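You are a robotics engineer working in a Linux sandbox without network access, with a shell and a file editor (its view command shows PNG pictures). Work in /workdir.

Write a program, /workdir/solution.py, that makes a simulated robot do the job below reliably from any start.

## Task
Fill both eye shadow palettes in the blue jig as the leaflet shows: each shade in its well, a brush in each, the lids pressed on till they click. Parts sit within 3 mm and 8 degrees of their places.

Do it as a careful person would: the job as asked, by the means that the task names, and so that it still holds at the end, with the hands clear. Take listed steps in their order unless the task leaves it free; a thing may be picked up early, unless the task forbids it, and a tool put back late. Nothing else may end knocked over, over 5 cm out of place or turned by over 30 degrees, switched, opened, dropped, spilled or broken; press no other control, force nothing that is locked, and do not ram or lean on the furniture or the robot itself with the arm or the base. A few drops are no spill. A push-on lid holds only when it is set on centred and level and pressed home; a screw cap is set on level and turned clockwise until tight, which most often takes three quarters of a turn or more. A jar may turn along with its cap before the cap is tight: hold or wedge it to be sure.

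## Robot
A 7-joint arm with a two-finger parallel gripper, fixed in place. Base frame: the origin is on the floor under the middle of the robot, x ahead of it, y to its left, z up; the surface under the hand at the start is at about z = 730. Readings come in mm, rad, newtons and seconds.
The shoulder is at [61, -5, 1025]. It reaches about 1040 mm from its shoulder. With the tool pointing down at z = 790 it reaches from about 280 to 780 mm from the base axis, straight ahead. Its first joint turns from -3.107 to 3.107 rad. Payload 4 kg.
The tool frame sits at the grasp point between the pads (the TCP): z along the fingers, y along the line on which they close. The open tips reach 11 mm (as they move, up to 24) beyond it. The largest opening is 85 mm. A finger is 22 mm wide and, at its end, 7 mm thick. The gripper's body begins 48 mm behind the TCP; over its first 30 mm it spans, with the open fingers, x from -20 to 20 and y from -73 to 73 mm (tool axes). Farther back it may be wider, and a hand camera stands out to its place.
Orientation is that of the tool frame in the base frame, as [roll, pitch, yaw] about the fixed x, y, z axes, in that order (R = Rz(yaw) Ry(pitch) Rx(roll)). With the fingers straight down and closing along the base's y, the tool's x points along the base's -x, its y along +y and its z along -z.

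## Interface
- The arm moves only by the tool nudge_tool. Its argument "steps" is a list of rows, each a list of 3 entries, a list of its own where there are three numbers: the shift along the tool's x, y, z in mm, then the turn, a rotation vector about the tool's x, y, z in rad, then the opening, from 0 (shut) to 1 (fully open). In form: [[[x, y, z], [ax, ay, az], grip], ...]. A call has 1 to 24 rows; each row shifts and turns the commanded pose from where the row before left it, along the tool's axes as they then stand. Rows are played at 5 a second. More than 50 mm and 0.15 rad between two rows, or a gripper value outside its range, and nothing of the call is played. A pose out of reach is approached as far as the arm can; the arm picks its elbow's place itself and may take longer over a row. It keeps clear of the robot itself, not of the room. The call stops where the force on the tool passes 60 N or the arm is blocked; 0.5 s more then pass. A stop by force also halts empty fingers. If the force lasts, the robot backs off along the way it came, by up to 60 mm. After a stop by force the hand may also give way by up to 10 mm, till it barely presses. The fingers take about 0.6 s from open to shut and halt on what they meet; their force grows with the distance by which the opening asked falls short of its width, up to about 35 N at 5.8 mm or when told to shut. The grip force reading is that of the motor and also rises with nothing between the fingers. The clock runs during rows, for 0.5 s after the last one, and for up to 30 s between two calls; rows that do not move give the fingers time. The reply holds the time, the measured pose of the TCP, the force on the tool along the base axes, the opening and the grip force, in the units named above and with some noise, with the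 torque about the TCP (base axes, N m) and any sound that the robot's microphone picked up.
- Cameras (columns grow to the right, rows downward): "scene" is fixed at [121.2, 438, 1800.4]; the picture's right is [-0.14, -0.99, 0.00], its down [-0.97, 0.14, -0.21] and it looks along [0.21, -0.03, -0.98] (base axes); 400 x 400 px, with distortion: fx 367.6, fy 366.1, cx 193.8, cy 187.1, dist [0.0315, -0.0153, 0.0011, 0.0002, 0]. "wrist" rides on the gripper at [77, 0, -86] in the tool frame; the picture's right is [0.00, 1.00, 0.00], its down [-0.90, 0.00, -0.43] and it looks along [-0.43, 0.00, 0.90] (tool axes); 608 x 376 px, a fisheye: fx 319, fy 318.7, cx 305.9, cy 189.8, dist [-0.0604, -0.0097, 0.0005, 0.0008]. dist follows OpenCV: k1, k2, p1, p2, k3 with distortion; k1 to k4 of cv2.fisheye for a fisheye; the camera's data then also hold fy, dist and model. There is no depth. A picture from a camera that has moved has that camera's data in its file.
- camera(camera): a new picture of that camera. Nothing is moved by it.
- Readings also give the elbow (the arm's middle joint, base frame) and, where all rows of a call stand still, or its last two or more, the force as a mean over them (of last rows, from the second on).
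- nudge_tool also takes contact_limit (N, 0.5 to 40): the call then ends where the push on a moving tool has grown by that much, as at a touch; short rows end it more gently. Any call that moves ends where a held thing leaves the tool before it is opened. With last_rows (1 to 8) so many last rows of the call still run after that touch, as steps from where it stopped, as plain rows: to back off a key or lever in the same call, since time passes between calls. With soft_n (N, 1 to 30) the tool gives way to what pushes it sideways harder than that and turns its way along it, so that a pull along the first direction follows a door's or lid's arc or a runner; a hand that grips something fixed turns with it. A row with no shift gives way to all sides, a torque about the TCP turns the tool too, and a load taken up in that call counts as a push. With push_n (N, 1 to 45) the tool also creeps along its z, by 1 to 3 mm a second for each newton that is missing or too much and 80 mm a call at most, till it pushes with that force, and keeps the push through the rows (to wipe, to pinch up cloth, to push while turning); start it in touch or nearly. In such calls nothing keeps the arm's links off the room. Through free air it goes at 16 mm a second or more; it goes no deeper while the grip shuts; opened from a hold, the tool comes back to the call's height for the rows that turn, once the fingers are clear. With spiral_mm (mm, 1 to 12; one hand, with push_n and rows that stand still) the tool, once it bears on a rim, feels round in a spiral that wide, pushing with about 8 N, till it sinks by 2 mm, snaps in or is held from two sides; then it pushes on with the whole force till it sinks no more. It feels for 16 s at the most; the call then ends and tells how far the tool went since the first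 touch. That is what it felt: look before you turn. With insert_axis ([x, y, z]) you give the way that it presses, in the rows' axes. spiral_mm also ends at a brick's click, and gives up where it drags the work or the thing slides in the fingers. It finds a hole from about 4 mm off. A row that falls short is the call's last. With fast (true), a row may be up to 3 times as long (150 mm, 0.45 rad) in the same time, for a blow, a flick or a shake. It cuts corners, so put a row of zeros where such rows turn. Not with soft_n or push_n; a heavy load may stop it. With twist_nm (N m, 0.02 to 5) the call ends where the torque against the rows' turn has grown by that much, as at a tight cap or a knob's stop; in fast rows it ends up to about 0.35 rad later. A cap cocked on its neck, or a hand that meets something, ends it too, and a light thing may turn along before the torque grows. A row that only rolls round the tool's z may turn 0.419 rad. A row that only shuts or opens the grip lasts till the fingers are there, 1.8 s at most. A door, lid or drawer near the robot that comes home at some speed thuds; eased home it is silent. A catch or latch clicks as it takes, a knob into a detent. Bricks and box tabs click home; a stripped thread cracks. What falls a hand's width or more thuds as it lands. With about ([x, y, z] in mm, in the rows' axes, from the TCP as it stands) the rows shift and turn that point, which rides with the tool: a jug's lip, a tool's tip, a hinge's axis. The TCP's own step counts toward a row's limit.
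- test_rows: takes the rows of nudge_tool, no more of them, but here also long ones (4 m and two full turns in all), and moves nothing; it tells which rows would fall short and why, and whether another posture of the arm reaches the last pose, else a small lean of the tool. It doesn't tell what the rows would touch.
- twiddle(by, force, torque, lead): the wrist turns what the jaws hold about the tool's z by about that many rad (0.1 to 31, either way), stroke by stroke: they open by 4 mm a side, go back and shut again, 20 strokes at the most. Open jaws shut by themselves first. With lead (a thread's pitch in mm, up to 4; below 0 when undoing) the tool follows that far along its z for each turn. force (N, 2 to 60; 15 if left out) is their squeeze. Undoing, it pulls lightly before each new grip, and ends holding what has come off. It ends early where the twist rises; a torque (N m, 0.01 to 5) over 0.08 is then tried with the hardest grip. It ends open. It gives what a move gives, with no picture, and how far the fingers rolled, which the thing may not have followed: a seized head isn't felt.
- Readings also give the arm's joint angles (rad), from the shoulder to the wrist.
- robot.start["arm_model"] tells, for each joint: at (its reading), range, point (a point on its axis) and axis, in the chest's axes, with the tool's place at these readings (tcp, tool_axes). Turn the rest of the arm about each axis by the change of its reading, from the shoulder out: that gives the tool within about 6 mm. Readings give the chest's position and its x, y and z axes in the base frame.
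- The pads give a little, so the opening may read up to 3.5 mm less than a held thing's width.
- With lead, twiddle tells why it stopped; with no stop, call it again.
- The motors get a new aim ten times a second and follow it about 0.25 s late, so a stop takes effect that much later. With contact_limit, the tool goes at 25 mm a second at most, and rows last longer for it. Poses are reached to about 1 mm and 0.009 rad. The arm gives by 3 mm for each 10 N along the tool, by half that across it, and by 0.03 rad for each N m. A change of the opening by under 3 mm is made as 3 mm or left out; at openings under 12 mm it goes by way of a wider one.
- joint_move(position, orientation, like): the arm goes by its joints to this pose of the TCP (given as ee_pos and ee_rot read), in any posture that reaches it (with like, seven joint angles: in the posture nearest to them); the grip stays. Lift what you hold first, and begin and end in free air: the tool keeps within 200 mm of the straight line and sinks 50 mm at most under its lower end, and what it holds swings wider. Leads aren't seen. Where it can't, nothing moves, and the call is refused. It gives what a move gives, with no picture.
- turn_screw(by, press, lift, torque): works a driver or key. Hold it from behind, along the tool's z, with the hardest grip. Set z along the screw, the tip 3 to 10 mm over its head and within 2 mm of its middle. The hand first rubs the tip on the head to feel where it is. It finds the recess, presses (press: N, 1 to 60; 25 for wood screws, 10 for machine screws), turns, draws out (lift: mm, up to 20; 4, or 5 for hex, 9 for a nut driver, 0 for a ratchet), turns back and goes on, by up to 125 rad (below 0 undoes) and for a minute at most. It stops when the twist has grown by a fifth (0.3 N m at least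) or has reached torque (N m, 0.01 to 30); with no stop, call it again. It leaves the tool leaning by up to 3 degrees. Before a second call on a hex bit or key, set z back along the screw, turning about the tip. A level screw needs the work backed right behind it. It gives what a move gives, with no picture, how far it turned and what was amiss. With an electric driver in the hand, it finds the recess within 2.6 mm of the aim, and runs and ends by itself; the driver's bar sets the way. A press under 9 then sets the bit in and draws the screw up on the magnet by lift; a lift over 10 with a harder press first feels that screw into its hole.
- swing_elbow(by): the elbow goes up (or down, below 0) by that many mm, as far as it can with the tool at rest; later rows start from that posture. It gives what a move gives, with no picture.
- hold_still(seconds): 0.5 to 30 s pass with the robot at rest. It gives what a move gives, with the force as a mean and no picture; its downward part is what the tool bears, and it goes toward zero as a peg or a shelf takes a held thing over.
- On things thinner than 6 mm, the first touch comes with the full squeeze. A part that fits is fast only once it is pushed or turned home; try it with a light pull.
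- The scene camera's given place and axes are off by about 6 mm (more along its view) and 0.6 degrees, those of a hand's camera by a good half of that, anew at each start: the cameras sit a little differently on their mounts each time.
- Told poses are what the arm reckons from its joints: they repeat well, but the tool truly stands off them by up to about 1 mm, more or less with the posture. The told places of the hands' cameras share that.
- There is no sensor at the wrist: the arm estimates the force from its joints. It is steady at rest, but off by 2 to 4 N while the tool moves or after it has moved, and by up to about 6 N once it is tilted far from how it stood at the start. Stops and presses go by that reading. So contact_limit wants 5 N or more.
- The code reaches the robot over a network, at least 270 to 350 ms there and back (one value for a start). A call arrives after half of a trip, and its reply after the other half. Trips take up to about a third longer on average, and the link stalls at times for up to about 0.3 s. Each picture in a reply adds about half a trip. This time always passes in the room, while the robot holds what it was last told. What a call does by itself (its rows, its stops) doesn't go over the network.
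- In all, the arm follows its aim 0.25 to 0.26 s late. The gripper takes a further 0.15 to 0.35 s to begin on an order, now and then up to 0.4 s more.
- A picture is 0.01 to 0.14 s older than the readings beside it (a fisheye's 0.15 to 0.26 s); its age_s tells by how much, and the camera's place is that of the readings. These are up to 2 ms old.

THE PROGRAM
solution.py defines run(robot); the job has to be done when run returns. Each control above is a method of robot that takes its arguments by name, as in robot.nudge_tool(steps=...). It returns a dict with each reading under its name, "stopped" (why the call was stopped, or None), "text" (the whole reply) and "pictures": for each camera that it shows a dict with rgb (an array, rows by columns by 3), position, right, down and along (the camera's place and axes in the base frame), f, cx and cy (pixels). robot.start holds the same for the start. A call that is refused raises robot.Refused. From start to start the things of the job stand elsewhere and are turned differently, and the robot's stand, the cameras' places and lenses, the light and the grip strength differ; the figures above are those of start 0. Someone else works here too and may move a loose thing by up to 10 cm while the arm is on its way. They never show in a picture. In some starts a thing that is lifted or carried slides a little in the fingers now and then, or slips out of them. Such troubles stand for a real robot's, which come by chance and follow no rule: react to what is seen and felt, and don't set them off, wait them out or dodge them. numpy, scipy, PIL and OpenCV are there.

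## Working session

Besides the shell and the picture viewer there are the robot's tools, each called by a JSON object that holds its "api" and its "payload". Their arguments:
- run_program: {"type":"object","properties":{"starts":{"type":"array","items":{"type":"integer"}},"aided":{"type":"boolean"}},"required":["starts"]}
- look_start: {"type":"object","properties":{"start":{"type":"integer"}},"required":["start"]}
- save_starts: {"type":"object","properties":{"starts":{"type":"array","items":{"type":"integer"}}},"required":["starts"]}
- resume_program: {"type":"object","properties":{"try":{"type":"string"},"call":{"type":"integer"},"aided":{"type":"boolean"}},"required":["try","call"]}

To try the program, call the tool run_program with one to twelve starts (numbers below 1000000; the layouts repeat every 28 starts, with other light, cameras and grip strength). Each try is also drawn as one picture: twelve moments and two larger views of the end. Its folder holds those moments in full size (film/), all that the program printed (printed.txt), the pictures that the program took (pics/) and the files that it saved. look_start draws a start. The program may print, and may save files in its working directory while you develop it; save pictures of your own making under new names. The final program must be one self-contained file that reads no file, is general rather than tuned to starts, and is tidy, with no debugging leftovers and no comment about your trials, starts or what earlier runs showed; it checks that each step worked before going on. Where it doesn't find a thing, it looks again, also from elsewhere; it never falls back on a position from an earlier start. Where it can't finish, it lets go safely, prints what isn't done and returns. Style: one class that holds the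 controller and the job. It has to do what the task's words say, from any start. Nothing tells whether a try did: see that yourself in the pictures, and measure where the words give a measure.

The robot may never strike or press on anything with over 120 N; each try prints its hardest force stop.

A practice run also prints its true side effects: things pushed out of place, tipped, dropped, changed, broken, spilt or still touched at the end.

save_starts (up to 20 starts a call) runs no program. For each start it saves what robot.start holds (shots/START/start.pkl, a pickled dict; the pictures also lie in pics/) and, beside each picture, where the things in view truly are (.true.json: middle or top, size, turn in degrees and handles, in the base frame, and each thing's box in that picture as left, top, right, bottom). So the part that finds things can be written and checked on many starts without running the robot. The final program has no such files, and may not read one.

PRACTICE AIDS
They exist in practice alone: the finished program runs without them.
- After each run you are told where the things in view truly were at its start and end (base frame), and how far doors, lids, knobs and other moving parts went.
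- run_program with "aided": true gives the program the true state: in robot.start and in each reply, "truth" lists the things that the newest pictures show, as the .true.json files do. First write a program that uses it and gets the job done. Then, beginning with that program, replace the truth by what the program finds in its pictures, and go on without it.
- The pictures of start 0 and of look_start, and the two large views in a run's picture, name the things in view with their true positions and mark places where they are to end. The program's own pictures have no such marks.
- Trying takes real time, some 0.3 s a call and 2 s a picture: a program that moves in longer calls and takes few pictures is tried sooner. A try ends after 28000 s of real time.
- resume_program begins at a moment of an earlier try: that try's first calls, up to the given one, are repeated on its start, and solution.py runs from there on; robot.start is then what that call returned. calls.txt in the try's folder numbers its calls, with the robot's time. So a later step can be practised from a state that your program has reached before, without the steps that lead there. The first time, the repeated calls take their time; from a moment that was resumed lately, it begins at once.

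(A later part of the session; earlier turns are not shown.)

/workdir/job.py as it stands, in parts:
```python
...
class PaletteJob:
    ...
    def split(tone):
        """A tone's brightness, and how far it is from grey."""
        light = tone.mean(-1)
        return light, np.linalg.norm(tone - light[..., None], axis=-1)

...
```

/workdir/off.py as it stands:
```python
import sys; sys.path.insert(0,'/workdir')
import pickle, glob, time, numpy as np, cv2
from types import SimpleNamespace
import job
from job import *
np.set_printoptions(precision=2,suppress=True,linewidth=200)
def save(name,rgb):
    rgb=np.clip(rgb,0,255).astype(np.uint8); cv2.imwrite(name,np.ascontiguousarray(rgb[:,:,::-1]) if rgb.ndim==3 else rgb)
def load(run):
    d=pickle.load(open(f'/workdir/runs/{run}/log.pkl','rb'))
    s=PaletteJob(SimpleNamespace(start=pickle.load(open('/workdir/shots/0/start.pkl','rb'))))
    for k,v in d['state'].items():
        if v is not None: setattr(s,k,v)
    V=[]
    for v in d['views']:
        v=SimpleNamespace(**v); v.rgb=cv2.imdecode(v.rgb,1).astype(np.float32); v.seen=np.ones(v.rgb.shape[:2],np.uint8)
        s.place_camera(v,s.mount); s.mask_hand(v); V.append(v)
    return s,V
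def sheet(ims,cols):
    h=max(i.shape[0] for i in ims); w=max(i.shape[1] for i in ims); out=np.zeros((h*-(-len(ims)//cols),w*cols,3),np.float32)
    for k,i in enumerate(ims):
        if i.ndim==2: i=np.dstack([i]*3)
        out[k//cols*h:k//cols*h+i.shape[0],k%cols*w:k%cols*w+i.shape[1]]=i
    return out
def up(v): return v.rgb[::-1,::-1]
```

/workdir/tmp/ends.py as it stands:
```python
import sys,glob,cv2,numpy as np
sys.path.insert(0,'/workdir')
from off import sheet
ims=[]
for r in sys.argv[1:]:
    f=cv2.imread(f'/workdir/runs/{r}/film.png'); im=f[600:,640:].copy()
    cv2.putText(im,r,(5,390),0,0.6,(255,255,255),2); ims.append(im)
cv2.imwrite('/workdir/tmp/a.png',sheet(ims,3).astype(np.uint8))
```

View /workdir/tmp/a.png

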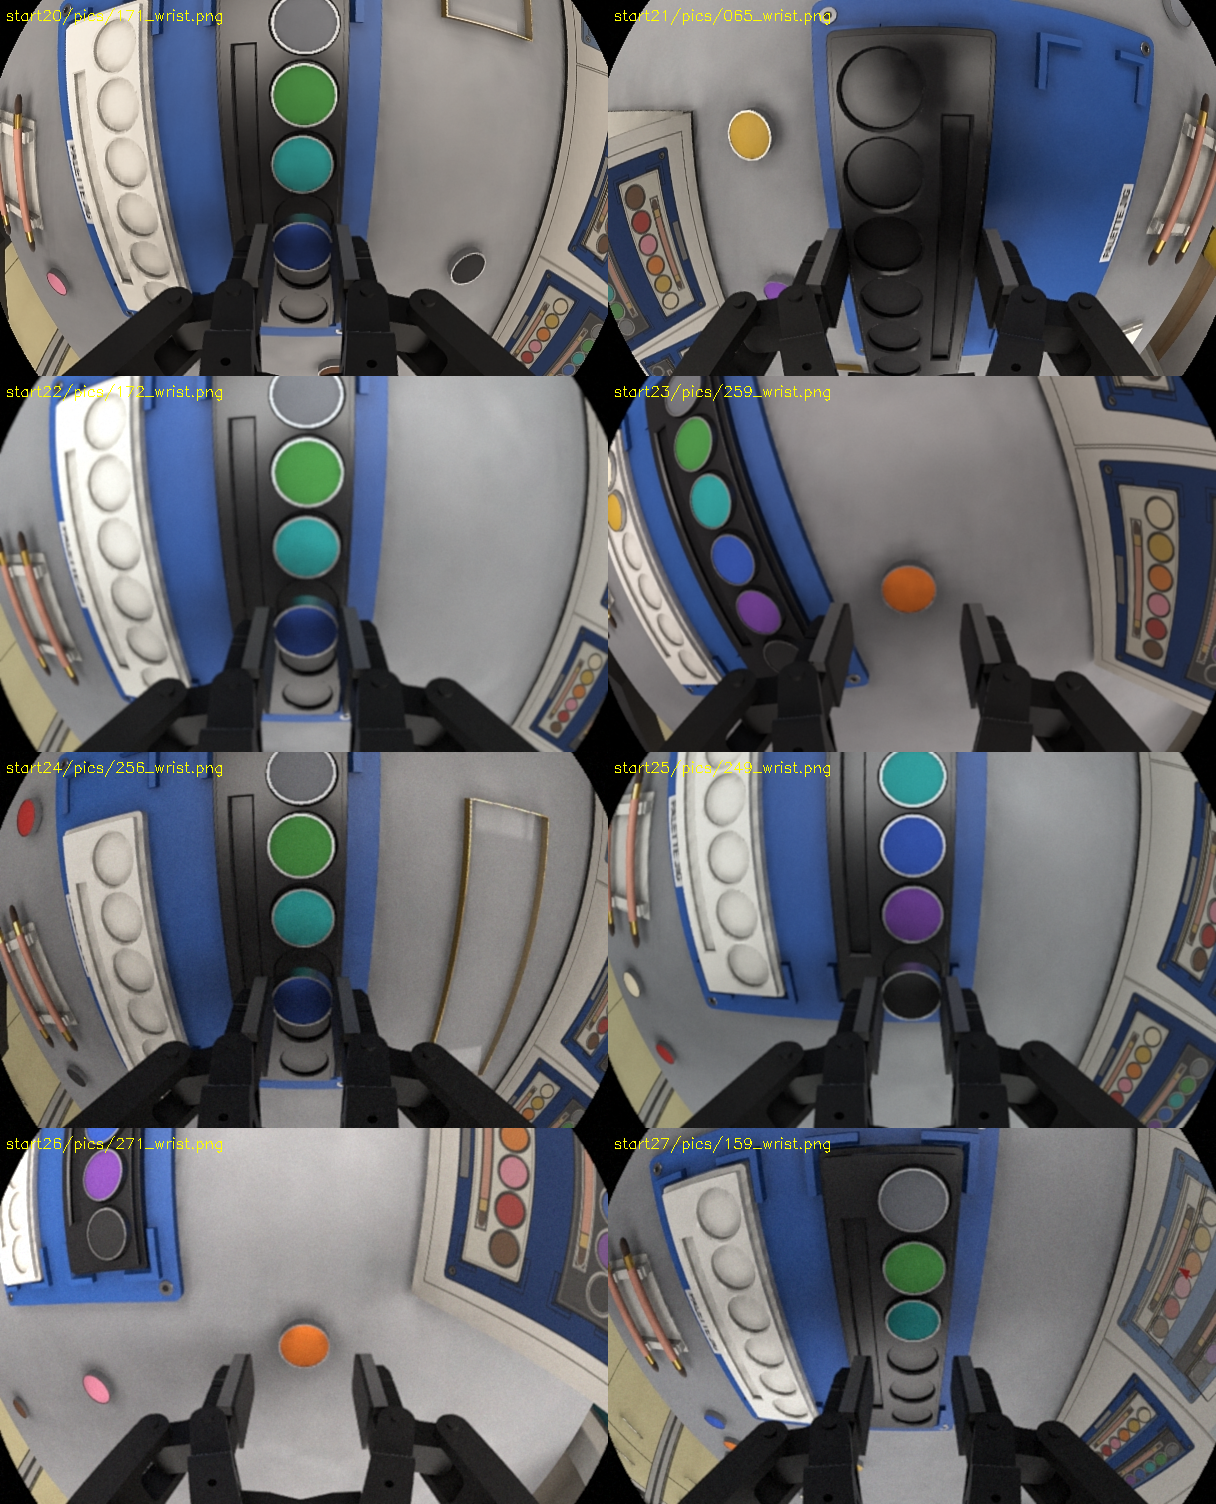

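{"api": "run_program", "payload": {"starts": [328,329,332,333,334,335,314,318,311,315,330,331], "aided": false}}

```text
start 328: the program ran to its end; ended at 736 s after 449 calls; force stops 0; side effects: none; picture: runs/034_start328/film.png
truly, at the start (base frame, mm): white palette case middle [5.0, 616.0, 735.0], turned -43.0 degrees; cream eye shadow middle [448.0, 405.0, 734.0], turned 171.0 degrees; gold eye shadow middle [401.0, 320.0, 734.0], turned -122.0 degrees; orange eye shadow middle [432.0, 245.0, 734.0], turned 25.0 degrees; pink eye shadow middle [292.0, 363.0, 734.0], turned 41.0 degrees; red eye shadow middle [566.0, 461.0, 734.0], turned -126.0 degrees; brown eye shadow middle [514.0, 482.0, 734.0], turned 105.0 degrees; double-ended brush middle [196.0, 425.0, 743.0], turned -63.0 degrees; black palette case middle [78.0, 675.0, 735.0], turned -38.0 degrees; grey eye shadow middle [534.0, 292.0, 734.0], turned -62.0 degrees; green eye shadow middle [485.0, 344.0, 734.0], turned 166.0 degrees; teal eye shadow middle [603.0, 375.0, 734.0], turned 55.0 degrees; blue eye shadow middle [483.0, 269.0, 734.0], turned 46.0 degrees; purple eye shadow middle [488.0, 182.0, 734.0], turned 76.0 degrees; black eye shadow middle [492.0, 616.0, 734.0], turned -157.0 degrees; double-ended brush middle [231.0, 443.0, 743.0], turned -63.0 degrees
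truly, at the end (base frame, mm): white palette case middle [308.0, 513.0, 741.0], turned -45.0 degrees; cream eye shadow middle [262.0, 573.0, 746.0], turned 171.0 degrees; gold eye shadow middle [283.0, 552.0, 746.0], turned -121.0 degrees; orange eye shadow middle [304.0, 530.0, 746.0], turned 26.0 degrees; pink eye shadow middle [325.0, 509.0, 746.0], turned 41.0 degrees; red eye shadow middle [346.0, 488.0, 746.0], turned -126.0 degrees; brown eye shadow middle [368.0, 467.0, 746.0], turned 105.0 degrees; double-ended brush middle [360.0, 566.0, 746.0], turned -45.0 degrees; black palette case middle [371.0, 577.0, 741.0], turned -45.0 degrees; grey eye shadow middle [325.0, 637.0, 746.0], turned -62.0 degrees; green eye shadow middle [346.0, 615.0, 746.0], turned 166.0 degrees; teal eye shadow middle [367.0, 594.0, 746.0], turned 55.0 degrees; blue eye shadow middle [388.0, 573.0, 746.0], turned 46.0 degrees; purple eye shadow middle [410.0, 552.0, 746.0], turned 77.0 degrees; double-ended brush middle [297.0, 502.0, 746.0], turned -45.0 degrees; clear palette lid middle [308.0, 513.0, 748.0], turned -45.0 degrees
Both palettes are filled and shut.

start 329: the program ran to its end; ended at 793 s after 483 calls; force stops 0; side effects: none; picture: runs/034_start329/film.png
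truly, at the start (base frame, mm): white palette case middle [251.0, 480.0, 735.0], turned -41.0 degrees; cream eye shadow middle [537.0, 178.0, 734.0], turned -161.0 degrees; gold eye shadow middle [643.0, 488.0, 734.0], turned 2.0 degrees; orange eye shadow middle [740.0, 71.0, 734.0], turned 145.0 degrees; pink eye shadow middle [652.0, 279.0, 734.0], turned 156.0 degrees; red eye shadow middle [608.0, 181.0, 734.0], turned -137.0 degrees; brown eye shadow middle [761.0, 419.0, 734.0], turned -93.0 degrees; double-ended brush middle [411.0, 296.0, 743.0], turned -53.0 degrees; black palette case middle [313.0, 550.0, 735.0], turned 128.0 degrees; grey eye shadow middle [537.0, 252.0, 734.0], turned -110.0 degrees; green eye shadow middle [664.0, 205.0, 734.0], turned -143.0 degrees; teal eye shadow middle [754.0, 265.0, 734.0], turned -90.0 degrees; blue eye shadow middle [470.0, 180.0, 734.0], turned -135.0 degrees; purple eye shadow middle [572.0, 567.0, 734.0], turned -8.0 degrees; black eye shadow middle [718.0, 225.0, 734.0], turned 141.0 degrees; double-ended brush middle [443.0, 321.0, 743.0], turned -53.0 degrees
truly, at the end (base frame, mm): white palette case middle [485.0, 407.0, 741.0], turned -45.0 degrees; cream eye shadow middle [438.0, 466.0, 746.0], turned -161.0 degrees; gold eye shadow middle [459.0, 445.0, 746.0], turned -123.0 degrees; orange eye shadow middle [481.0, 424.0, 746.0], turned 145.0 degrees; pink eye shadow middle [502.0, 403.0, 746.0], turned 163.0 degrees; red eye shadow middle [523.0, 382.0, 746.0], turned -137.0 degrees; brown eye shadow middle [544.0, 361.0, 746.0], turned -19.0 degrees; double-ended brush middle [538.0, 459.0, 746.0], turned -45.0 degrees; black palette case middle [548.0, 470.0, 741.0], turned -45.0 degrees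; grey eye shadow middle [501.0, 530.0, 746.0], turned -110.0 degrees; green eye shadow middle [523.0, 509.0, 746.0], turned -143.0 degrees; teal eye shadow middle [544.0, 488.0, 746.0], turned -46.0 degrees; blue eye shadow middle [565.0, 466.0, 746.0], turned -135.0 degrees; purple eye shadow middle [587.0, 445.0, 746.0], turned -68.0 degrees; black eye shadow middle [608.0, 424.0, 746.0], turned 141.0 degrees; double-ended brush middle [475.0, 397.0, 746.0], turned -45.0 degrees
The teal pan: a move was stopped (stopped in row 4: the held thing left the tool; the commanded pose is now the measured one).
The lid of the black case: a move was stopped (stopped in row 1: the held thing left the tool; the commanded pose is now the measured one).
Both palettes are filled and shut.

start 332: the program ran to its end; ended at 750 s after 457 calls; force stops 0; side effects: none; picture: runs/034_start332/film.png
truly, at the start (base frame, mm): white palette case middle [43.0, 449.0, 735.0], turned -41.0 degrees; cream eye shadow middle [501.0, 199.0, 734.0], turned -31.0 degrees; gold eye shadow middle [680.0, 113.0, 734.0], turned 158.0 degrees; orange eye shadow middle [486.0, 401.0, 734.0], turned 145.0 degrees; pink eye shadow middle [390.0, 128.0, 734.0], turned -107.0 degrees; red eye shadow middle [194.0, 376.0, 734.0], turned -110.0 degrees; brown eye shadow middle [562.0, 164.0, 734.0], turned 45.0 degrees; double-ended brush middle [240.0, 245.0, 743.0], turned -36.0 degrees; black palette case middle [94.0, 540.0, 735.0], turned 142.0 degrees; grey eye shadow middle [585.0, 73.0, 734.0], turned 143.0 degrees; green eye shadow middle [525.0, 112.0, 734.0], turned 57.0 degrees; teal eye shadow middle [660.0, 234.0, 734.0], turned 154.0 degrees; blue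 eye shadow middle [452.0, 62.0, 734.0], turned -149.0 degrees; purple eye shadow middle [410.0, 250.0, 734.0], turned 13.0 degrees; black eye shadow middle [325.0, 174.0, 734.0], turned -174.0 degrees; double-ended brush middle [263.0, 278.0, 743.0], turned -36.0 degrees
truly, at the end (base frame, mm): white palette case middle [308.0, 371.0, 741.0], turned -45.0 degrees; cream eye shadow middle [262.0, 431.0, 746.0], turned -31.0 degrees; gold eye shadow middle [283.0, 409.0, 746.0], turned 159.0 degrees; orange eye shadow middle [305.0, 389.0, 746.0], turned -107.0 degrees; pink eye shadow middle [325.0, 367.0, 746.0], turned -107.0 degrees; red eye shadow middle [347.0, 346.0, 746.0], turned -110.0 degrees; brown eye shadow middle [368.0, 325.0, 746.0], turned 45.0 degrees; double-ended brush middle [361.0, 424.0, 746.0], turned -45.0 degrees; black palette case middle [372.0, 435.0, 741.0], turned -45.0 degrees; grey eye shadow middle [325.0, 495.0, 746.0], turned 150.0 degrees; green eye shadow middle [347.0, 474.0, 746.0], turned 57.0 degrees; teal eye shadow middle [368.0, 452.0, 746.0], turned 155.0 degrees; blue eye shadow middle [389.0, 431.0, 746.0], turned -148.0 degrees; purple eye shadow middle [410.0, 410.0, 746.0], turned 12.0 degrees; black eye shadow middle [431.0, 389.0, 746.0], turned -176.0 degrees; double-ended brush middle [298.0, 361.0, 746.0], turned -45.0 degrees
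The grey pan: it is not in the fingers.
The orange pan: a move was stopped (stopped in row 4: the held thing left the tool; the commanded pose is now the measured one).
Both palettes are filled and shut.

start 333: the program ran to its end; ended at 944 s after 524 calls; force stops 0; side effects: none; picture: runs/034_start333/film.png
truly, at the start (base frame, mm): white palette case middle [217.0, 440.0, 735.0], turned -45.0 degrees; cream eye shadow middle [423.0, 198.0, 734.0], turned 113.0 degrees; gold eye shadow middle [608.0, 129.0, 734.0], turned 141.0 degrees; orange eye shadow middle [650.0, 70.0, 734.0], turned -96.0 degrees; pink eye shadow middle [659.0, -7.0, 734.0], turned -1.0 degrees; red eye shadow middle [480.0, 141.0, 734.0], turned -110.0 degrees; brown eye shadow middle [848.0, 281.0, 734.0], turned 168.0 degrees; double-ended brush middle [358.0, 290.0, 743.0], turned -59.0 degrees; black palette case middle [272.0, 524.0, 735.0], turned -39.0 degrees; grey eye shadow middle [656.0, 274.0, 734.0], turned -153.0 degrees; green eye shadow middle [666.0, 414.0, 734.0], turned 15.0 degrees; teal eye shadow middle [679.0, 180.0, 734.0], turned -166.0 degrees; blue eye shadow middle [569.0, 227.0, 734.0], turned 76.0 degrees; purple eye shadow middle [639.0, 344.0, 734.0], turned -2.0 degrees; black eye shadow middle [723.0, 154.0, 734.0], turned -162.0 degrees; double-ended brush middle [393.0, 310.0, 743.0], turned -59.0 degrees
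truly, at the end (base frame, mm): white palette case middle [449.0, 372.0, 741.0], turned -45.0 degrees; cream eye shadow middle [403.0, 431.0, 746.0], turned 113.0 degrees; gold eye shadow middle [425.0, 410.0, 746.0], turned 141.0 degrees; orange eye shadow middle [446.0, 388.0, 746.0], turned -97.0 degrees; pink eye shadow middle [467.0, 367.0, 746.0], turned -1.0 degrees; red eye shadow middle [488.0, 346.0, 746.0], turned -110.0 degrees; brown eye shadow middle [509.0, 326.0, 746.0], turned -103.0 degrees; double-ended brush middle [502.0, 425.0, 746.0], turned -45.0 degrees; black palette case middle [513.0, 435.0, 741.0], turned -45.0 degrees; grey eye shadow middle [467.0, 495.0, 746.0], turned -153.0 degrees; green eye shadow middle [488.0, 474.0, 746.0], turned -91.0 degrees; teal eye shadow middle [510.0, 452.0, 746.0], turned -165.0 degrees; blue eye shadow middle [531.0, 432.0, 746.0], turned 75.0 degrees; purple eye shadow middle [552.0, 410.0, 746.0], turned -1.0 degrees; double-ended brush middle [439.0, 361.0, 746.0], turned -45.0 degrees; clear palette lid middle [449.0, 372.0, 748.0], turned -45.0 degrees
The black case: a move was stopped (stopped in row 6: the held thing left the tool; the commanded pose is now the measured one).
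The purple pan: a move was stopped (stopped in row 1: the held thing left the tool; the commanded pose is now the measured one).
The lid of the black case: it is not in the fingers.
Both palettes are filled and shut.

start 334: the program ran to its end; ended at 670 s after 409 calls; force stops 0; side effects: none; picture: runs/034_start334/film.png
truly, at the start (base frame, mm): white palette case middle [361.0, 402.0, 735.0], turned -98.0 degrees; cream eye shadow middle [411.0, -290.0, 734.0], turned -91.0 degrees; gold eye shadow middle [334.0, 72.0, 734.0], turned 55.0 degrees; orange eye shadow middle [676.0, 5.0, 734.0], turned -166.0 degrees; pink eye shadow middle [527.0, -36.0, 734.0], turned -18.0 degrees; red eye shadow middle [473.0, 274.0, 734.0], turned -115.0 degrees; brown eye shadow middle [365.0, -91.0, 734.0], turned 157.0 degrees; double-ended brush middle [368.0, 212.0, 743.0], turned -94.0 degrees; black palette case middle [453.0, 405.0, 735.0], turned -95.0 degrees; grey eye shadow middle [395.0, -35.0, 734.0], turned 93.0 degrees; green eye shadow middle [613.0, -69.0, 734.0], turned 134.0 degrees; teal eye shadow middle [682.0, 92.0, 734.0], turned -174.0 degrees; blue eye shadow middle [533.0, -261.0, 734.0], turned 144.0 degrees; purple eye shadow middle [419.0, 61.0, 734.0], turned -40.0 degrees; black eye shadow middle [685.0, -119.0, 734.0], turned 104.0 degrees; double-ended brush middle [407.0, 210.0, 743.0], turned -94.0 degrees
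truly, at the end (base frame, mm): white palette case middle [481.0, 145.0, 741.0], turned -90.0 degrees; cream eye shadow middle [491.0, 220.0, 746.0], turned -91.0 degrees; gold eye shadow middle [490.0, 190.0, 746.0], turned 56.0 degrees; orange eye shadow middle [490.0, 160.0, 746.0], turned -169.0 degrees; pink eye shadow middle [490.0, 130.0, 746.0], turned -17.0 degrees; red eye shadow middle [490.0, 101.0, 746.0], turned -115.0 degrees; brown eye shadow middle [490.0, 70.0, 746.0], turned 157.0 degrees; double-ended brush middle [556.0, 146.0, 746.0], turned -90.0 degrees; black palette case middle [571.0, 145.0, 741.0], turned -90.0 degrees; grey eye shadow middle [580.0, 220.0, 746.0], turned 94.0 degrees; green eye shadow middle [580.0, 190.0, 746.0], turned 134.0 degrees; teal eye shadow middle [581.0, 160.0, 746.0], turned 111.0 degrees; blue eye shadow middle [580.0, 130.0, 746.0], turned 144.0 degrees; purple eye shadow middle [580.0, 100.0, 746.0], turned 49.0 degrees; black eye shadow middle [580.0, 71.0, 746.0], turned 104.0 degrees; double-ended brush middle [466.0, 146.0, 746.0], turned -90.0 degrees
Both palettes are filled and shut.

start 335: the program ran to its end; ended at 815 s after 480 calls; force stops 0; side effects: none; picture: runs/034_start335/film.png
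truly, at the start (base frame, mm): white palette case middle [195.0, 435.0, 735.0], turned -45.0 degrees; cream eye shadow middle [663.0, 70.0, 734.0], turned 165.0 degrees; gold eye shadow middle [616.0, 255.0, 734.0], turned -9.0 degrees; orange eye shadow middle [508.0, 159.0, 734.0], turned 5.0 degrees; pink eye shadow middle [572.0, 198.0, 734.0], turned 114.0 degrees; red eye shadow middle [612.0, 99.0, 734.0], turned -150.0 degrees; brown eye shadow middle [524.0, 105.0, 734.0], turned -55.0 degrees; double-ended brush middle [352.0, 292.0, 743.0], turned -46.0 degrees; black palette case middle [240.0, 517.0, 735.0], turned -45.0 degrees; grey eye shadow middle [417.0, 178.0, 734.0], turned -173.0 degrees; green eye shadow middle [721.0, 328.0, 734.0], turned 97.0 degrees; teal eye shadow middle [780.0, 252.0, 734.0], turned 19.0 degrees; blue eye shadow middle [472.0, 204.0, 734.0], turned -165.0 degrees; purple eye shadow middle [789.0, 141.0, 734.0], turned -139.0 degrees; black eye shadow middle [825.0, 182.0, 734.0], turned -46.0 degrees; double-ended brush middle [381.0, 320.0, 743.0], turned -46.0 degrees
truly, at the end (base frame, mm): white palette case middle [449.0, 371.0, 741.0], turned -45.0 degrees; cream eye shadow middle [403.0, 431.0, 746.0], turned 165.0 degrees; gold eye shadow middle [424.0, 410.0, 746.0], turned -9.0 degrees; orange eye shadow middle [446.0, 389.0, 746.0], turned 5.0 degrees; pink eye shadow middle [467.0, 367.0, 746.0], turned 113.0 degrees; red eye shadow middle [488.0, 347.0, 746.0], turned -150.0 degrees; brown eye shadow middle [510.0, 325.0, 746.0], turned -55.0 degrees; double-ended brush middle [503.0, 424.0, 746.0], turned -45.0 degrees; black palette case middle [513.0, 435.0, 741.0], turned -45.0 degrees; grey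 eye shadow middle [467.0, 495.0, 746.0], turned -173.0 degrees; green eye shadow middle [488.0, 473.0, 746.0], turned 52.0 degrees; teal eye shadow middle [509.0, 453.0, 746.0], turned 1.0 degrees; blue eye shadow middle [531.0, 431.0, 746.0], turned -165.0 degrees; purple eye shadow middle [552.0, 410.0, 746.0], turned -154.0 degrees; black eye shadow middle [573.0, 389.0, 746.0], turned 44.0 degrees; double-ended brush middle [439.0, 360.0, 746.0], turned -45.0 degrees
The teal pan: it is not in the fingers.
Both palettes are filled and shut.

start 314: the program ran to its end; ended at 674 s after 425 calls; force stops 0; side effects: none; picture: runs/034_start314/film.png
truly, at the start (base frame, mm): white palette case middle [46.0, 593.0, 735.0], turned -45.0 degrees; cream eye shadow middle [401.0, 268.0, 734.0], turned 24.0 degrees; gold eye shadow middle [531.0, 231.0, 734.0], turned -137.0 degrees; orange eye shadow middle [589.0, 161.0, 734.0], turned 129.0 degrees; pink eye shadow middle [183.0, 506.0, 734.0], turned 123.0 degrees; red eye shadow middle [436.0, 227.0, 734.0], turned 18.0 degrees; brown eye shadow middle [633.0, 243.0, 734.0], turned -139.0 degrees; double-ended brush middle [243.0, 359.0, 743.0], turned -40.0 degrees; black palette case middle [103.0, 638.0, 735.0], turned -45.0 degrees; grey eye shadow middle [479.0, 308.0, 734.0], turned 101.0 degrees; green eye shadow middle [709.0, 402.0, 734.0], turned 26.0 degrees; teal eye shadow middle [535.0, 424.0, 734.0], turned 170.0 degrees; blue eye shadow middle [620.0, 354.0, 734.0], turned 90.0 degrees; purple eye shadow middle [511.0, 176.0, 734.0], turned 98.0 degrees; black eye shadow middle [445.0, 624.0, 734.0], turned -57.0 degrees; double-ended brush middle [268.0, 390.0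, 743.0], turned -40.0 degrees
truly, at the end (base frame, mm): white palette case middle [343.0, 478.0, 741.0], turned -45.0 degrees; cream eye shadow middle [297.0, 537.0, 746.0], turned 24.0 degrees; gold eye shadow middle [318.0, 516.0, 746.0], turned -137.0 degrees; orange eye shadow middle [339.0, 495.0, 746.0], turned 128.0 degrees; pink eye shadow middle [361.0, 474.0, 746.0], turned 123.0 degrees; red eye shadow middle [381.0, 452.0, 746.0], turned 18.0 degrees; brown eye shadow middle [403.0, 431.0, 746.0], turned -140.0 degrees; double-ended brush middle [396.0, 531.0, 746.0], turned -45.0 degrees; black palette case middle [407.0, 542.0, 741.0], turned -45.0 degrees; grey eye shadow middle [360.0, 602.0, 746.0], turned 101.0 degrees; green eye shadow middle [382.0, 580.0, 746.0], turned -18.0 degrees; teal eye shadow middle [403.0, 559.0, 746.0], turned 169.0 degrees; blue eye shadow middle [424.0, 538.0, 746.0], turned 89.0 degrees; purple eye shadow middle [445.0, 517.0, 746.0], turned 98.0 degrees; black eye shadow middle [466.0, 495.0, 746.0], turned -132.0 degrees; double-ended brush middle [333.0, 467.0, 746.0], turned -45.0 degrees
Both palettes are filled and shut.

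start 318: the program ran to its end; ended at 695 s after 431 calls; force stops 0; side effects: none; picture: runs/034_start318/film.png
truly, at the start (base frame, mm): white palette case middle [104.0, 499.0, 735.0], turned 137.0 degrees; cream eye shadow middle [656.0, 281.0, 734.0], turned -43.0 degrees; gold eye shadow middle [589.0, 382.0, 734.0], turned -45.0 degrees; orange eye shadow middle [525.0, 511.0, 734.0], turned 158.0 degrees; pink eye shadow middle [540.0, 258.0, 734.0], turned 130.0 degrees; red eye shadow middle [462.0, 296.0, 734.0], turned -104.0 degrees; brown eye shadow middle [464.0, 167.0, 734.0], turned 141.0 degrees; double-ended brush middle [216.0, 321.0, 743.0], turned -47.0 degrees; black palette case middle [129.0, 600.0, 735.0], turned -40.0 degrees; grey eye shadow middle [330.0, 234.0, 734.0], turned -103.0 degrees; green eye shadow middle [597.0, 141.0, 734.0], turned -177.0 degrees; teal eye shadow middle [462.0, 85.0, 734.0], turned -171.0 degrees; blue eye shadow middle [398.0, 303.0, 734.0], turned -35.0 degrees; purple eye shadow middle [375.0, 666.0, 734.0], turned -89.0 degrees; black eye shadow middle [511.0, 400.0, 734.0], turned -32.0 degrees; double-ended brush middle [245.0, 348.0, 743.0], turned -47.0 degrees
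truly, at the end (base frame, mm): white palette case middle [308.0, 442.0, 741.0], turned -45.0 degrees; cream eye shadow middle [262.0, 502.0, 746.0], turned -43.0 degrees; gold eye shadow middle [283.0, 480.0, 746.0], turned -45.0 degrees; orange eye shadow middle [304.0, 460.0, 746.0], turned 98.0 degrees; pink eye shadow middle [325.0, 438.0, 746.0], turned 130.0 degrees; red eye shadow middle [347.0, 417.0, 746.0], turned -104.0 degrees; brown eye shadow middle [368.0, 395.0, 746.0], turned 141.0 degrees; double-ended brush middle [298.0, 431.0, 746.0], turned -45.0 degrees; black palette case middle [372.0, 506.0, 741.0], turned -45.0 degrees; grey eye shadow middle [325.0, 566.0, 746.0], turned -103.0 degrees; green eye shadow middle [347.0, 544.0, 746.0], turned -177.0 degrees; teal eye shadow middle [367.0, 523.0, 746.0], turned -171.0 degrees; blue eye shadow middle [389.0, 502.0, 746.0], turned -35.0 degrees; purple eye shadow middle [410.0, 481.0, 746.0], turned -164.0 degrees; double-ended brush middle [361.0, 495.0, 746.0], turned -45.0 degrees; clear palette lid middle [308.0, 442.0, 748.0], turned -45.0 degrees
Both palettes are filled and shut.

start 311: the program ran to its end; ended at 735 s after 435 calls; force stops 0; side effects: none; picture: runs/034_start311/film.png
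truly, at the start (base frame, mm): white palette case middle [117.0, 365.0, 735.0], turned 133.0 degrees; cream eye shadow middle [461.0, 471.0, 734.0], turned 122.0 degrees; gold eye shadow middle [666.0, 96.0, 734.0], turned 171.0 degrees; orange eye shadow middle [773.0, 220.0, 734.0], turned 90.0 degrees; pink eye shadow middle [374.0, 80.0, 734.0], turned 29.0 degrees; red eye shadow middle [728.0, 42.0, 734.0], turned 174.0 degrees; brown eye shadow middle [541.0, 170.0, 734.0], turned 162.0 degrees; double-ended brush middle [258.0, 233.0, 743.0], turned -63.0 degrees; black palette case middle [152.0, 448.0, 735.0], turned -43.0 degrees; grey eye shadow middle [636.0, 294.0, 734.0], turned 169.0 degrees; green eye shadow middle [586.0, 224.0, 734.0], turned -46.0 degrees; teal eye shadow middle [561.0, -2.0, 734.0], turned 158.0 degrees; blue eye shadow middle [567.0, 278.0, 734.0], turned -148.0 degrees; purple eye shadow middle [560.0, 365.0, 734.0], turned 141.0 degrees; black eye shadow middle [678.0, 164.0, 734.0], turned -57.0 degrees; double-ended brush middle [294.0, 251.0, 743.0], turned -63.0 degrees
truly, at the end (base frame, mm): white palette case middle [379.0, 301.0, 741.0], turned -45.0 degrees; cream eye shadow middle [333.0, 360.0, 746.0], turned 2.0 degrees; gold eye shadow middle [354.0, 339.0, 746.0], turned 171.0 degrees; orange eye shadow middle [375.0, 318.0, 746.0], turned 60.0 degrees; pink eye shadow middle [396.0, 297.0, 746.0], turned 29.0 degrees; red eye shadow middle [418.0, 275.0, 746.0], turned 175.0 degrees; brown eye shadow middle [439.0, 255.0, 746.0], turned 162.0 degrees; double-ended brush middle [431.0, 354.0, 746.0], turned -45.0 degrees; black palette case middle [442.0, 365.0, 741.0], turned -45.0 degrees; grey eye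 shadow middle [396.0, 425.0, 746.0], turned 168.0 degrees; green eye shadow middle [417.0, 403.0, 746.0], turned -47.0 degrees; teal eye shadow middle [438.0, 382.0, 746.0], turned 159.0 degrees; blue eye shadow middle [459.0, 361.0, 746.0], turned -147.0 degrees; purple eye shadow middle [481.0, 340.0, 746.0], turned 6.0 degrees; double-ended brush middle [368.0, 289.0, 746.0], turned -45.0 degrees; clear palette lid middle [379.0, 301.0, 748.0], turned -45.0 degrees
Both palettes are filled and shut.

start 315: the program ran to its end; ended at 749 s after 454 calls; force stops 0; side effects: none; picture: runs/034_start315/film.png
truly, at the start (base frame, mm): white palette case middle [-13.0, 554.0, 735.0], turned 132.0 degrees; cream eye shadow middle [683.0, 394.0, 734.0], turned 16.0 degrees; gold eye shadow middle [500.0, 109.0, 734.0], turned 125.0 degrees; orange eye shadow middle [390.0, 201.0, 734.0], turned -154.0 degrees; pink eye shadow middle [537.0, 381.0, 734.0], turned -131.0 degrees; red eye shadow middle [93.0, 436.0, 734.0], turned 11.0 degrees; brown eye shadow middle [556.0, 494.0, 734.0], turned 162.0 degrees; double-ended brush middle [246.0, 306.0, 743.0], turned -59.0 degrees; black palette case middle [95.0, 575.0, 735.0], turned -49.0 degrees; grey eye shadow middle [495.0, 521.0, 734.0], turned 48.0 degrees; green eye shadow middle [511.0, 259.0, 734.0], turned 38.0 degrees; teal eye shadow middle [473.0, 365.0, 734.0], turned -113.0 degrees; blue eye shadow middle [686.0, 147.0, 734.0], turned -165.0 degrees; purple eye shadow middle [404.0, 302.0, 734.0], turned 42.0 degrees; black eye shadow middle [560.0, 174.0, 734.0], turned -163.0 degrees; double-ended brush middle [281.0, 326.0, 743.0], turned -59.0 degrees
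truly, at the end (base frame, mm): white palette case middle [308.0, 443.0, 741.0], turned -45.0 degrees; cream eye shadow middle [262.0, 502.0, 746.0], turned -15.0 degrees; gold eye shadow middle [283.0, 481.0, 746.0], turned 125.0 degrees; orange eye shadow middle [304.0, 460.0, 746.0], turned -154.0 degrees; pink eye shadow middle [325.0, 439.0, 746.0], turned -130.0 degrees; red eye shadow middle [346.0, 418.0, 746.0], turned 11.0 degrees; brown eye shadow middle [367.0, 396.0, 746.0], turned 41.0 degrees; double-ended brush middle [361.0, 495.0, 746.0], turned -45.0 degrees; black palette case middle [371.0, 506.0, 741.0], turned -45.0 degrees; grey eye shadow middle [325.0, 566.0, 746.0], turned -12.0 degrees; green eye shadow middle [346.0, 544.0, 746.0], turned 37.0 degrees; teal eye shadow middle [368.0, 523.0, 746.0], turned -113.0 degrees; blue eye shadow middle [389.0, 502.0, 746.0], turned -120.0 degrees; purple eye shadow middle [410.0, 481.0, 746.0], turned 41.0 degrees; black eye shadow middle [431.0, 459.0, 746.0], turned -163.0 degrees; double-ended brush middle [297.0, 432.0, 746.0], turned -45.0 degrees
The lid of the white case: it is no longer where it was.
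Both palettes are filled and shut.

start 330: the program ran to its end; ended at 771 s after 455 calls; force stops 0; side effects: none; picture: runs/034_start330/film.png
truly, at the start (base frame, mm): white palette case middle [136.0, 518.0, 735.0], turned -49.0 degrees; cream eye shadow middle [728.0, 330.0, 734.0], turned 116.0 degrees; gold eye shadow middle [552.0, 200.0, 734.0], turned -106.0 degrees; orange eye shadow middle [669.0, 145.0, 734.0], turned -155.0 degrees; pink eye shadow middle [585.0, 486.0, 734.0], turned -21.0 degrees; red eye shadow middle [561.0, 361.0, 734.0], turned 68.0 degrees; brown eye shadow middle [683.0, 420.0, 734.0], turned -65.0 degrees; double-ended brush middle [317.0, 329.0, 743.0], turned -45.0 degrees; black palette case middle [196.0, 591.0, 735.0], turned -52.0 degrees; grey eye shadow middle [637.0, 194.0, 734.0], turned 137.0 degrees; green eye shadow middle [402.0, 256.0, 734.0], turned 105.0 degrees; teal eye shadow middle [485.0, 326.0, 734.0], turned 65.0 degrees; blue eye shadow middle [681.0, 234.0, 734.0], turned 18.0 degrees; purple eye shadow middle [487.0, 247.0, 734.0], turned -105.0 degrees; black eye shadow middle [585.0, 126.0, 734.0], turned -85.0 degrees; double-ended brush middle [346.0, 357.0, 743.0], turned -45.0 degrees
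truly, at the end (base frame, mm): white palette case middle [379.0, 442.0, 741.0], turned -45.0 degrees; cream eye shadow middle [333.0, 501.0, 746.0], turned 86.0 degrees; gold eye shadow middle [354.0, 480.0, 746.0], turned -106.0 degrees; orange eye shadow middle [375.0, 459.0, 746.0], turned -155.0 degrees; pink eye shadow middle [397.0, 438.0, 746.0], turned -36.0 degrees; red eye shadow middle [418.0, 417.0, 746.0], turned 68.0 degrees; brown eye shadow middle [439.0, 396.0, 746.0], turned -110.0 degrees; double-ended brush middle [432.0, 496.0, 746.0], turned -45.0 degrees; black palette case middle [442.0, 506.0, 741.0], turned -45.0 degrees; grey eye shadow middle [396.0, 566.0, 746.0], turned 137.0 degrees; green eye shadow middle [417.0, 545.0, 746.0], turned 105.0 degrees; teal eye shadow middle [438.0, 524.0, 746.0], turned 69.0 degrees; blue eye shadow middle [459.0, 503.0, 746.0], turned 18.0 degrees; purple eye shadow middle [480.0, 482.0, 746.0], turned -106.0 degrees; black eye shadow middle [502.0, 460.0, 746.0], turned -86.0 degrees; double-ended brush middle [369.0, 431.0, 746.0], turned -45.0 degrees
The lid of the white case: a move was stopped (stopped in row 1: the held thing left the tool; the commanded pose is now the measured one).
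Both palettes are filled and shut.

start 331: the program ran to its end; ended at 676 s after 428 calls; force stops 0; side effects: none; picture: runs/034_start331/film.png
truly, at the start (base frame, mm): white palette case middle [-8.0, 518.0, 735.0], turned -55.0 degrees; cream eye shadow middle [578.0, 401.0, 734.0], turned -95.0 degrees; gold eye shadow middle [405.0, 351.0, 734.0], turned -108.0 degrees; orange eye shadow middle [400.0, 524.0, 734.0], turned 120.0 degrees; pink eye shadow middle [407.0, 253.0, 734.0], turned 55.0 degrees; red eye shadow middle [541.0, 350.0, 734.0], turned -93.0 degrees; brown eye shadow middle [481.0, 318.0, 734.0], turned -156.0 degrees; double-ended brush middle [119.0, 357.0, 743.0], turned -34.0 degrees; black palette case middle [31.0, 635.0, 735.0], turned -48.0 degrees; grey eye shadow middle [320.0, 142.0, 734.0], turned 118.0 degrees; green eye shadow middle [511.0, 108.0, 734.0], turned 92.0 degrees; teal eye shadow middle [223.0, 229.0, 734.0], turned 100.0 degrees; blue eye shadow middle [517.0, 236.0, 734.0], turned -137.0 degrees; purple eye shadow middle [317.0, 211.0, 734.0], turned 74.0 degrees; black eye shadow middle [262.0, 288.0, 734.0], turned -26.0 degrees; double-ended brush middle [141.0, 390.0, 743.0], turned -34.0 degrees
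truly, at the end (base frame, mm): white palette case middle [237.0, 443.0, 741.0], turned -45.0 degrees; cream eye shadow middle [191.0, 502.0, 746.0], turned -95.0 degrees; gold eye shadow middle [212.0, 481.0, 746.0], turned -98.0 degrees; orange eye shadow middle [233.0, 460.0, 746.0], turned 90.0 degrees; pink eye shadow middle [254.0, 439.0, 746.0], turned 55.0 degrees; red eye shadow middle [275.0, 417.0, 746.0], turned -92.0 degrees; brown eye shadow middle [296.0, 396.0, 746.0], turned -156.0 degrees; double-ended brush middle [291.0, 495.0, 746.0], turned -45.0 degrees; black palette case middle [301.0, 506.0, 741.0], turned -45.0 degrees; grey eye shadow middle [254.0, 566.0, 746.0], turned 118.0 degrees; green eye shadow middle [276.0, 545.0, 746.0], turned 92.0 degrees; teal eye shadow middle [297.0, 523.0, 746.0], turned 100.0 degrees; blue eye shadow middle [317.0, 503.0, 746.0], turned -137.0 degrees; purple eye shadow middle [339.0, 481.0, 746.0], turned 74.0 degrees; black eye shadow middle [361.0, 460.0, 746.0], turned -26.0 degrees; double-ended brush middle [226.0, 433.0, 746.0], turned -46.0 degrees
The gold pan: a move was stopped (stopped in row 1: the held thing left the tool; the commanded pose is now the measured one).
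Both palettes are filled and shut.
```

```bash
cd /workdir && cmp solution.py runs/034_start328/solution.py && cp solution.py tmp/final_v2.py && cp -r src tmp/src_v5; python3 tmp/ends.py $(ls runs | grep ^034) ; head -5 runs/034_start329/calls.txt | cut -c1-200; ls runs/034_start329/film; for r in runs/034*; do echo $r $(grep -c -i "snap\|click" $r/calls.txt) $(grep -c -i thud $r/calls.txt); done
```

```text
1 5.2 s joint_move
2 6.5 s hold_still
3 7.7 s nudge_tool
4 9.0 s hold_still
5 9.3 s camera
00_0s.png
01_25s.png
02_60s.png
03_112s.png
04_142s.png
05_204s.png
06_256s.png
07_360s.png
08_445s.png
09_550s.png
10_753s.png
11_793s.png
runs/034_start311 0 0
runs/034_start314 0 0
runs/034_start315 0 0
runs/034_start318 0 0
runs/034_start328 0 0
runs/034_start329 0 0
runs/034_start330 0 0
runs/034_start331 0 0
runs/034_start332 0 0
runs/034_start333 0 0
runs/034_start334 0 0
runs/034_start335 0 0
```

View /workdir/tmp/a.png

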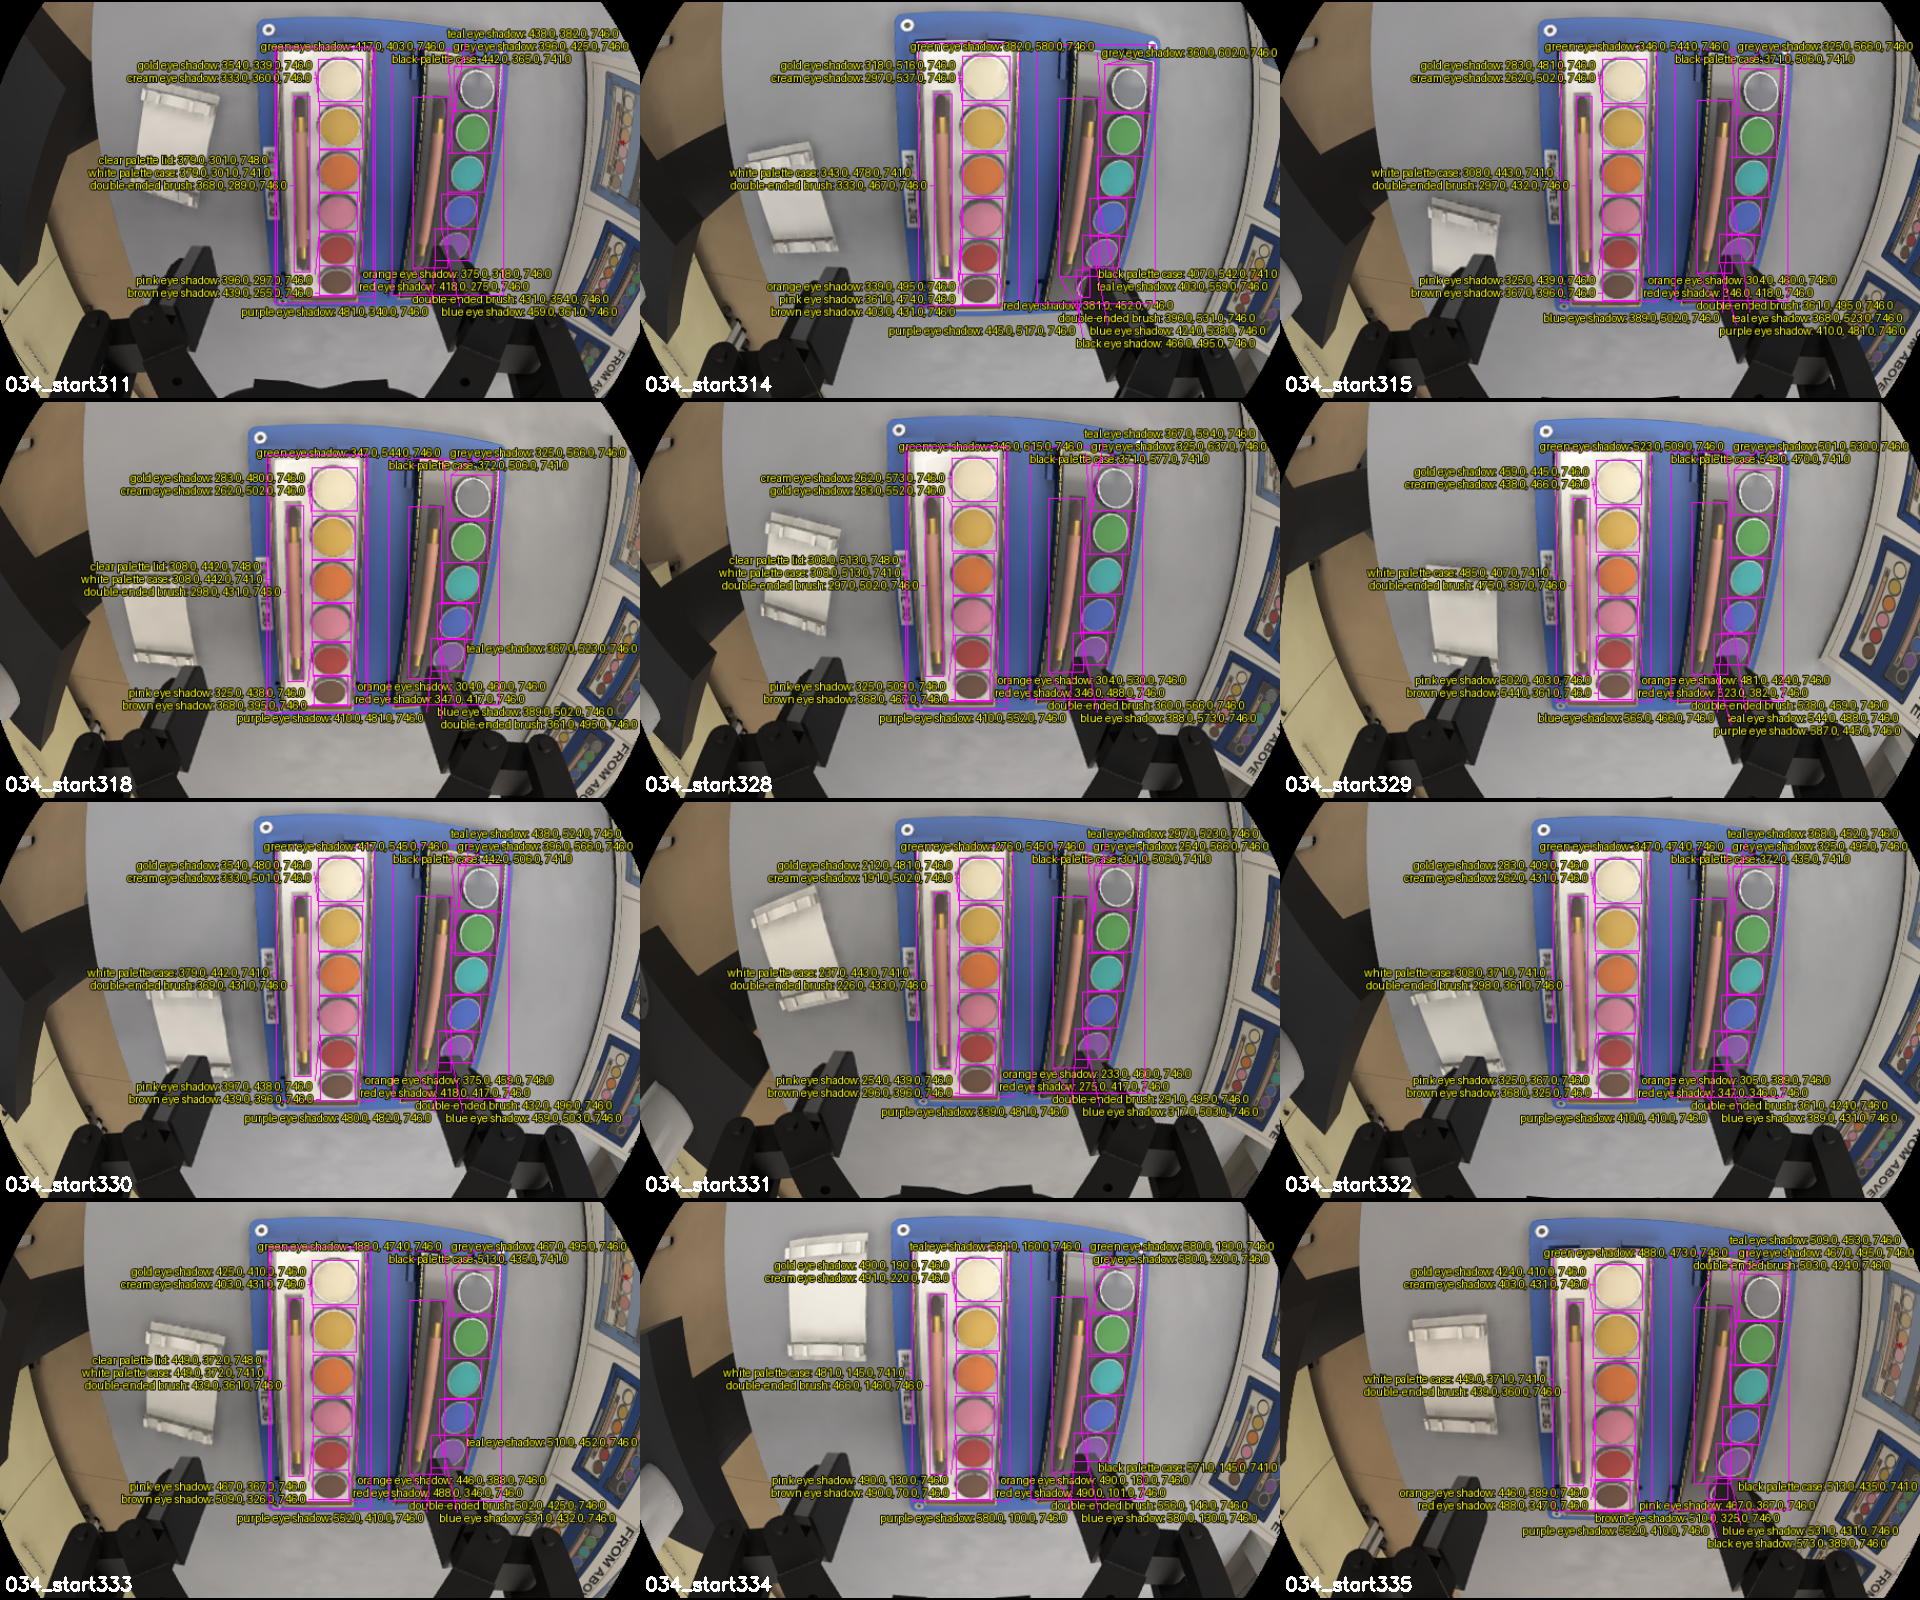

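```bash
cd /workdir && cat > tmp/last.py <<'E'
# the program's last two pictures (black palette, white palette), cropped
import sys,glob,cv2,numpy as np
ims=[]
for r in sys.argv[1:]:
    fs=sorted(glob.glob(f'/workdir/runs/{r}/pics/*_wrist.png'),key=lambda f:int(f.split('/')[-1].split('_')[0]))[-2:]
    im=np.hstack([cv2.imread(f)[10:310,245:370] for f in fs]); cv2.putText(im,r[4:],(3,14),0,.5,(0,255,255),1); ims.append(im)
while len(ims)%6: ims.append(0*ims[0])
cv2.imwrite('/workdir/tmp/a.png',np.vstack([np.hstack(ims[i:i+6]) for i in range(0,len(ims),6)]))
E
python3 tmp/last.py $(ls runs | grep ^034)
```

```text
(no output)
```

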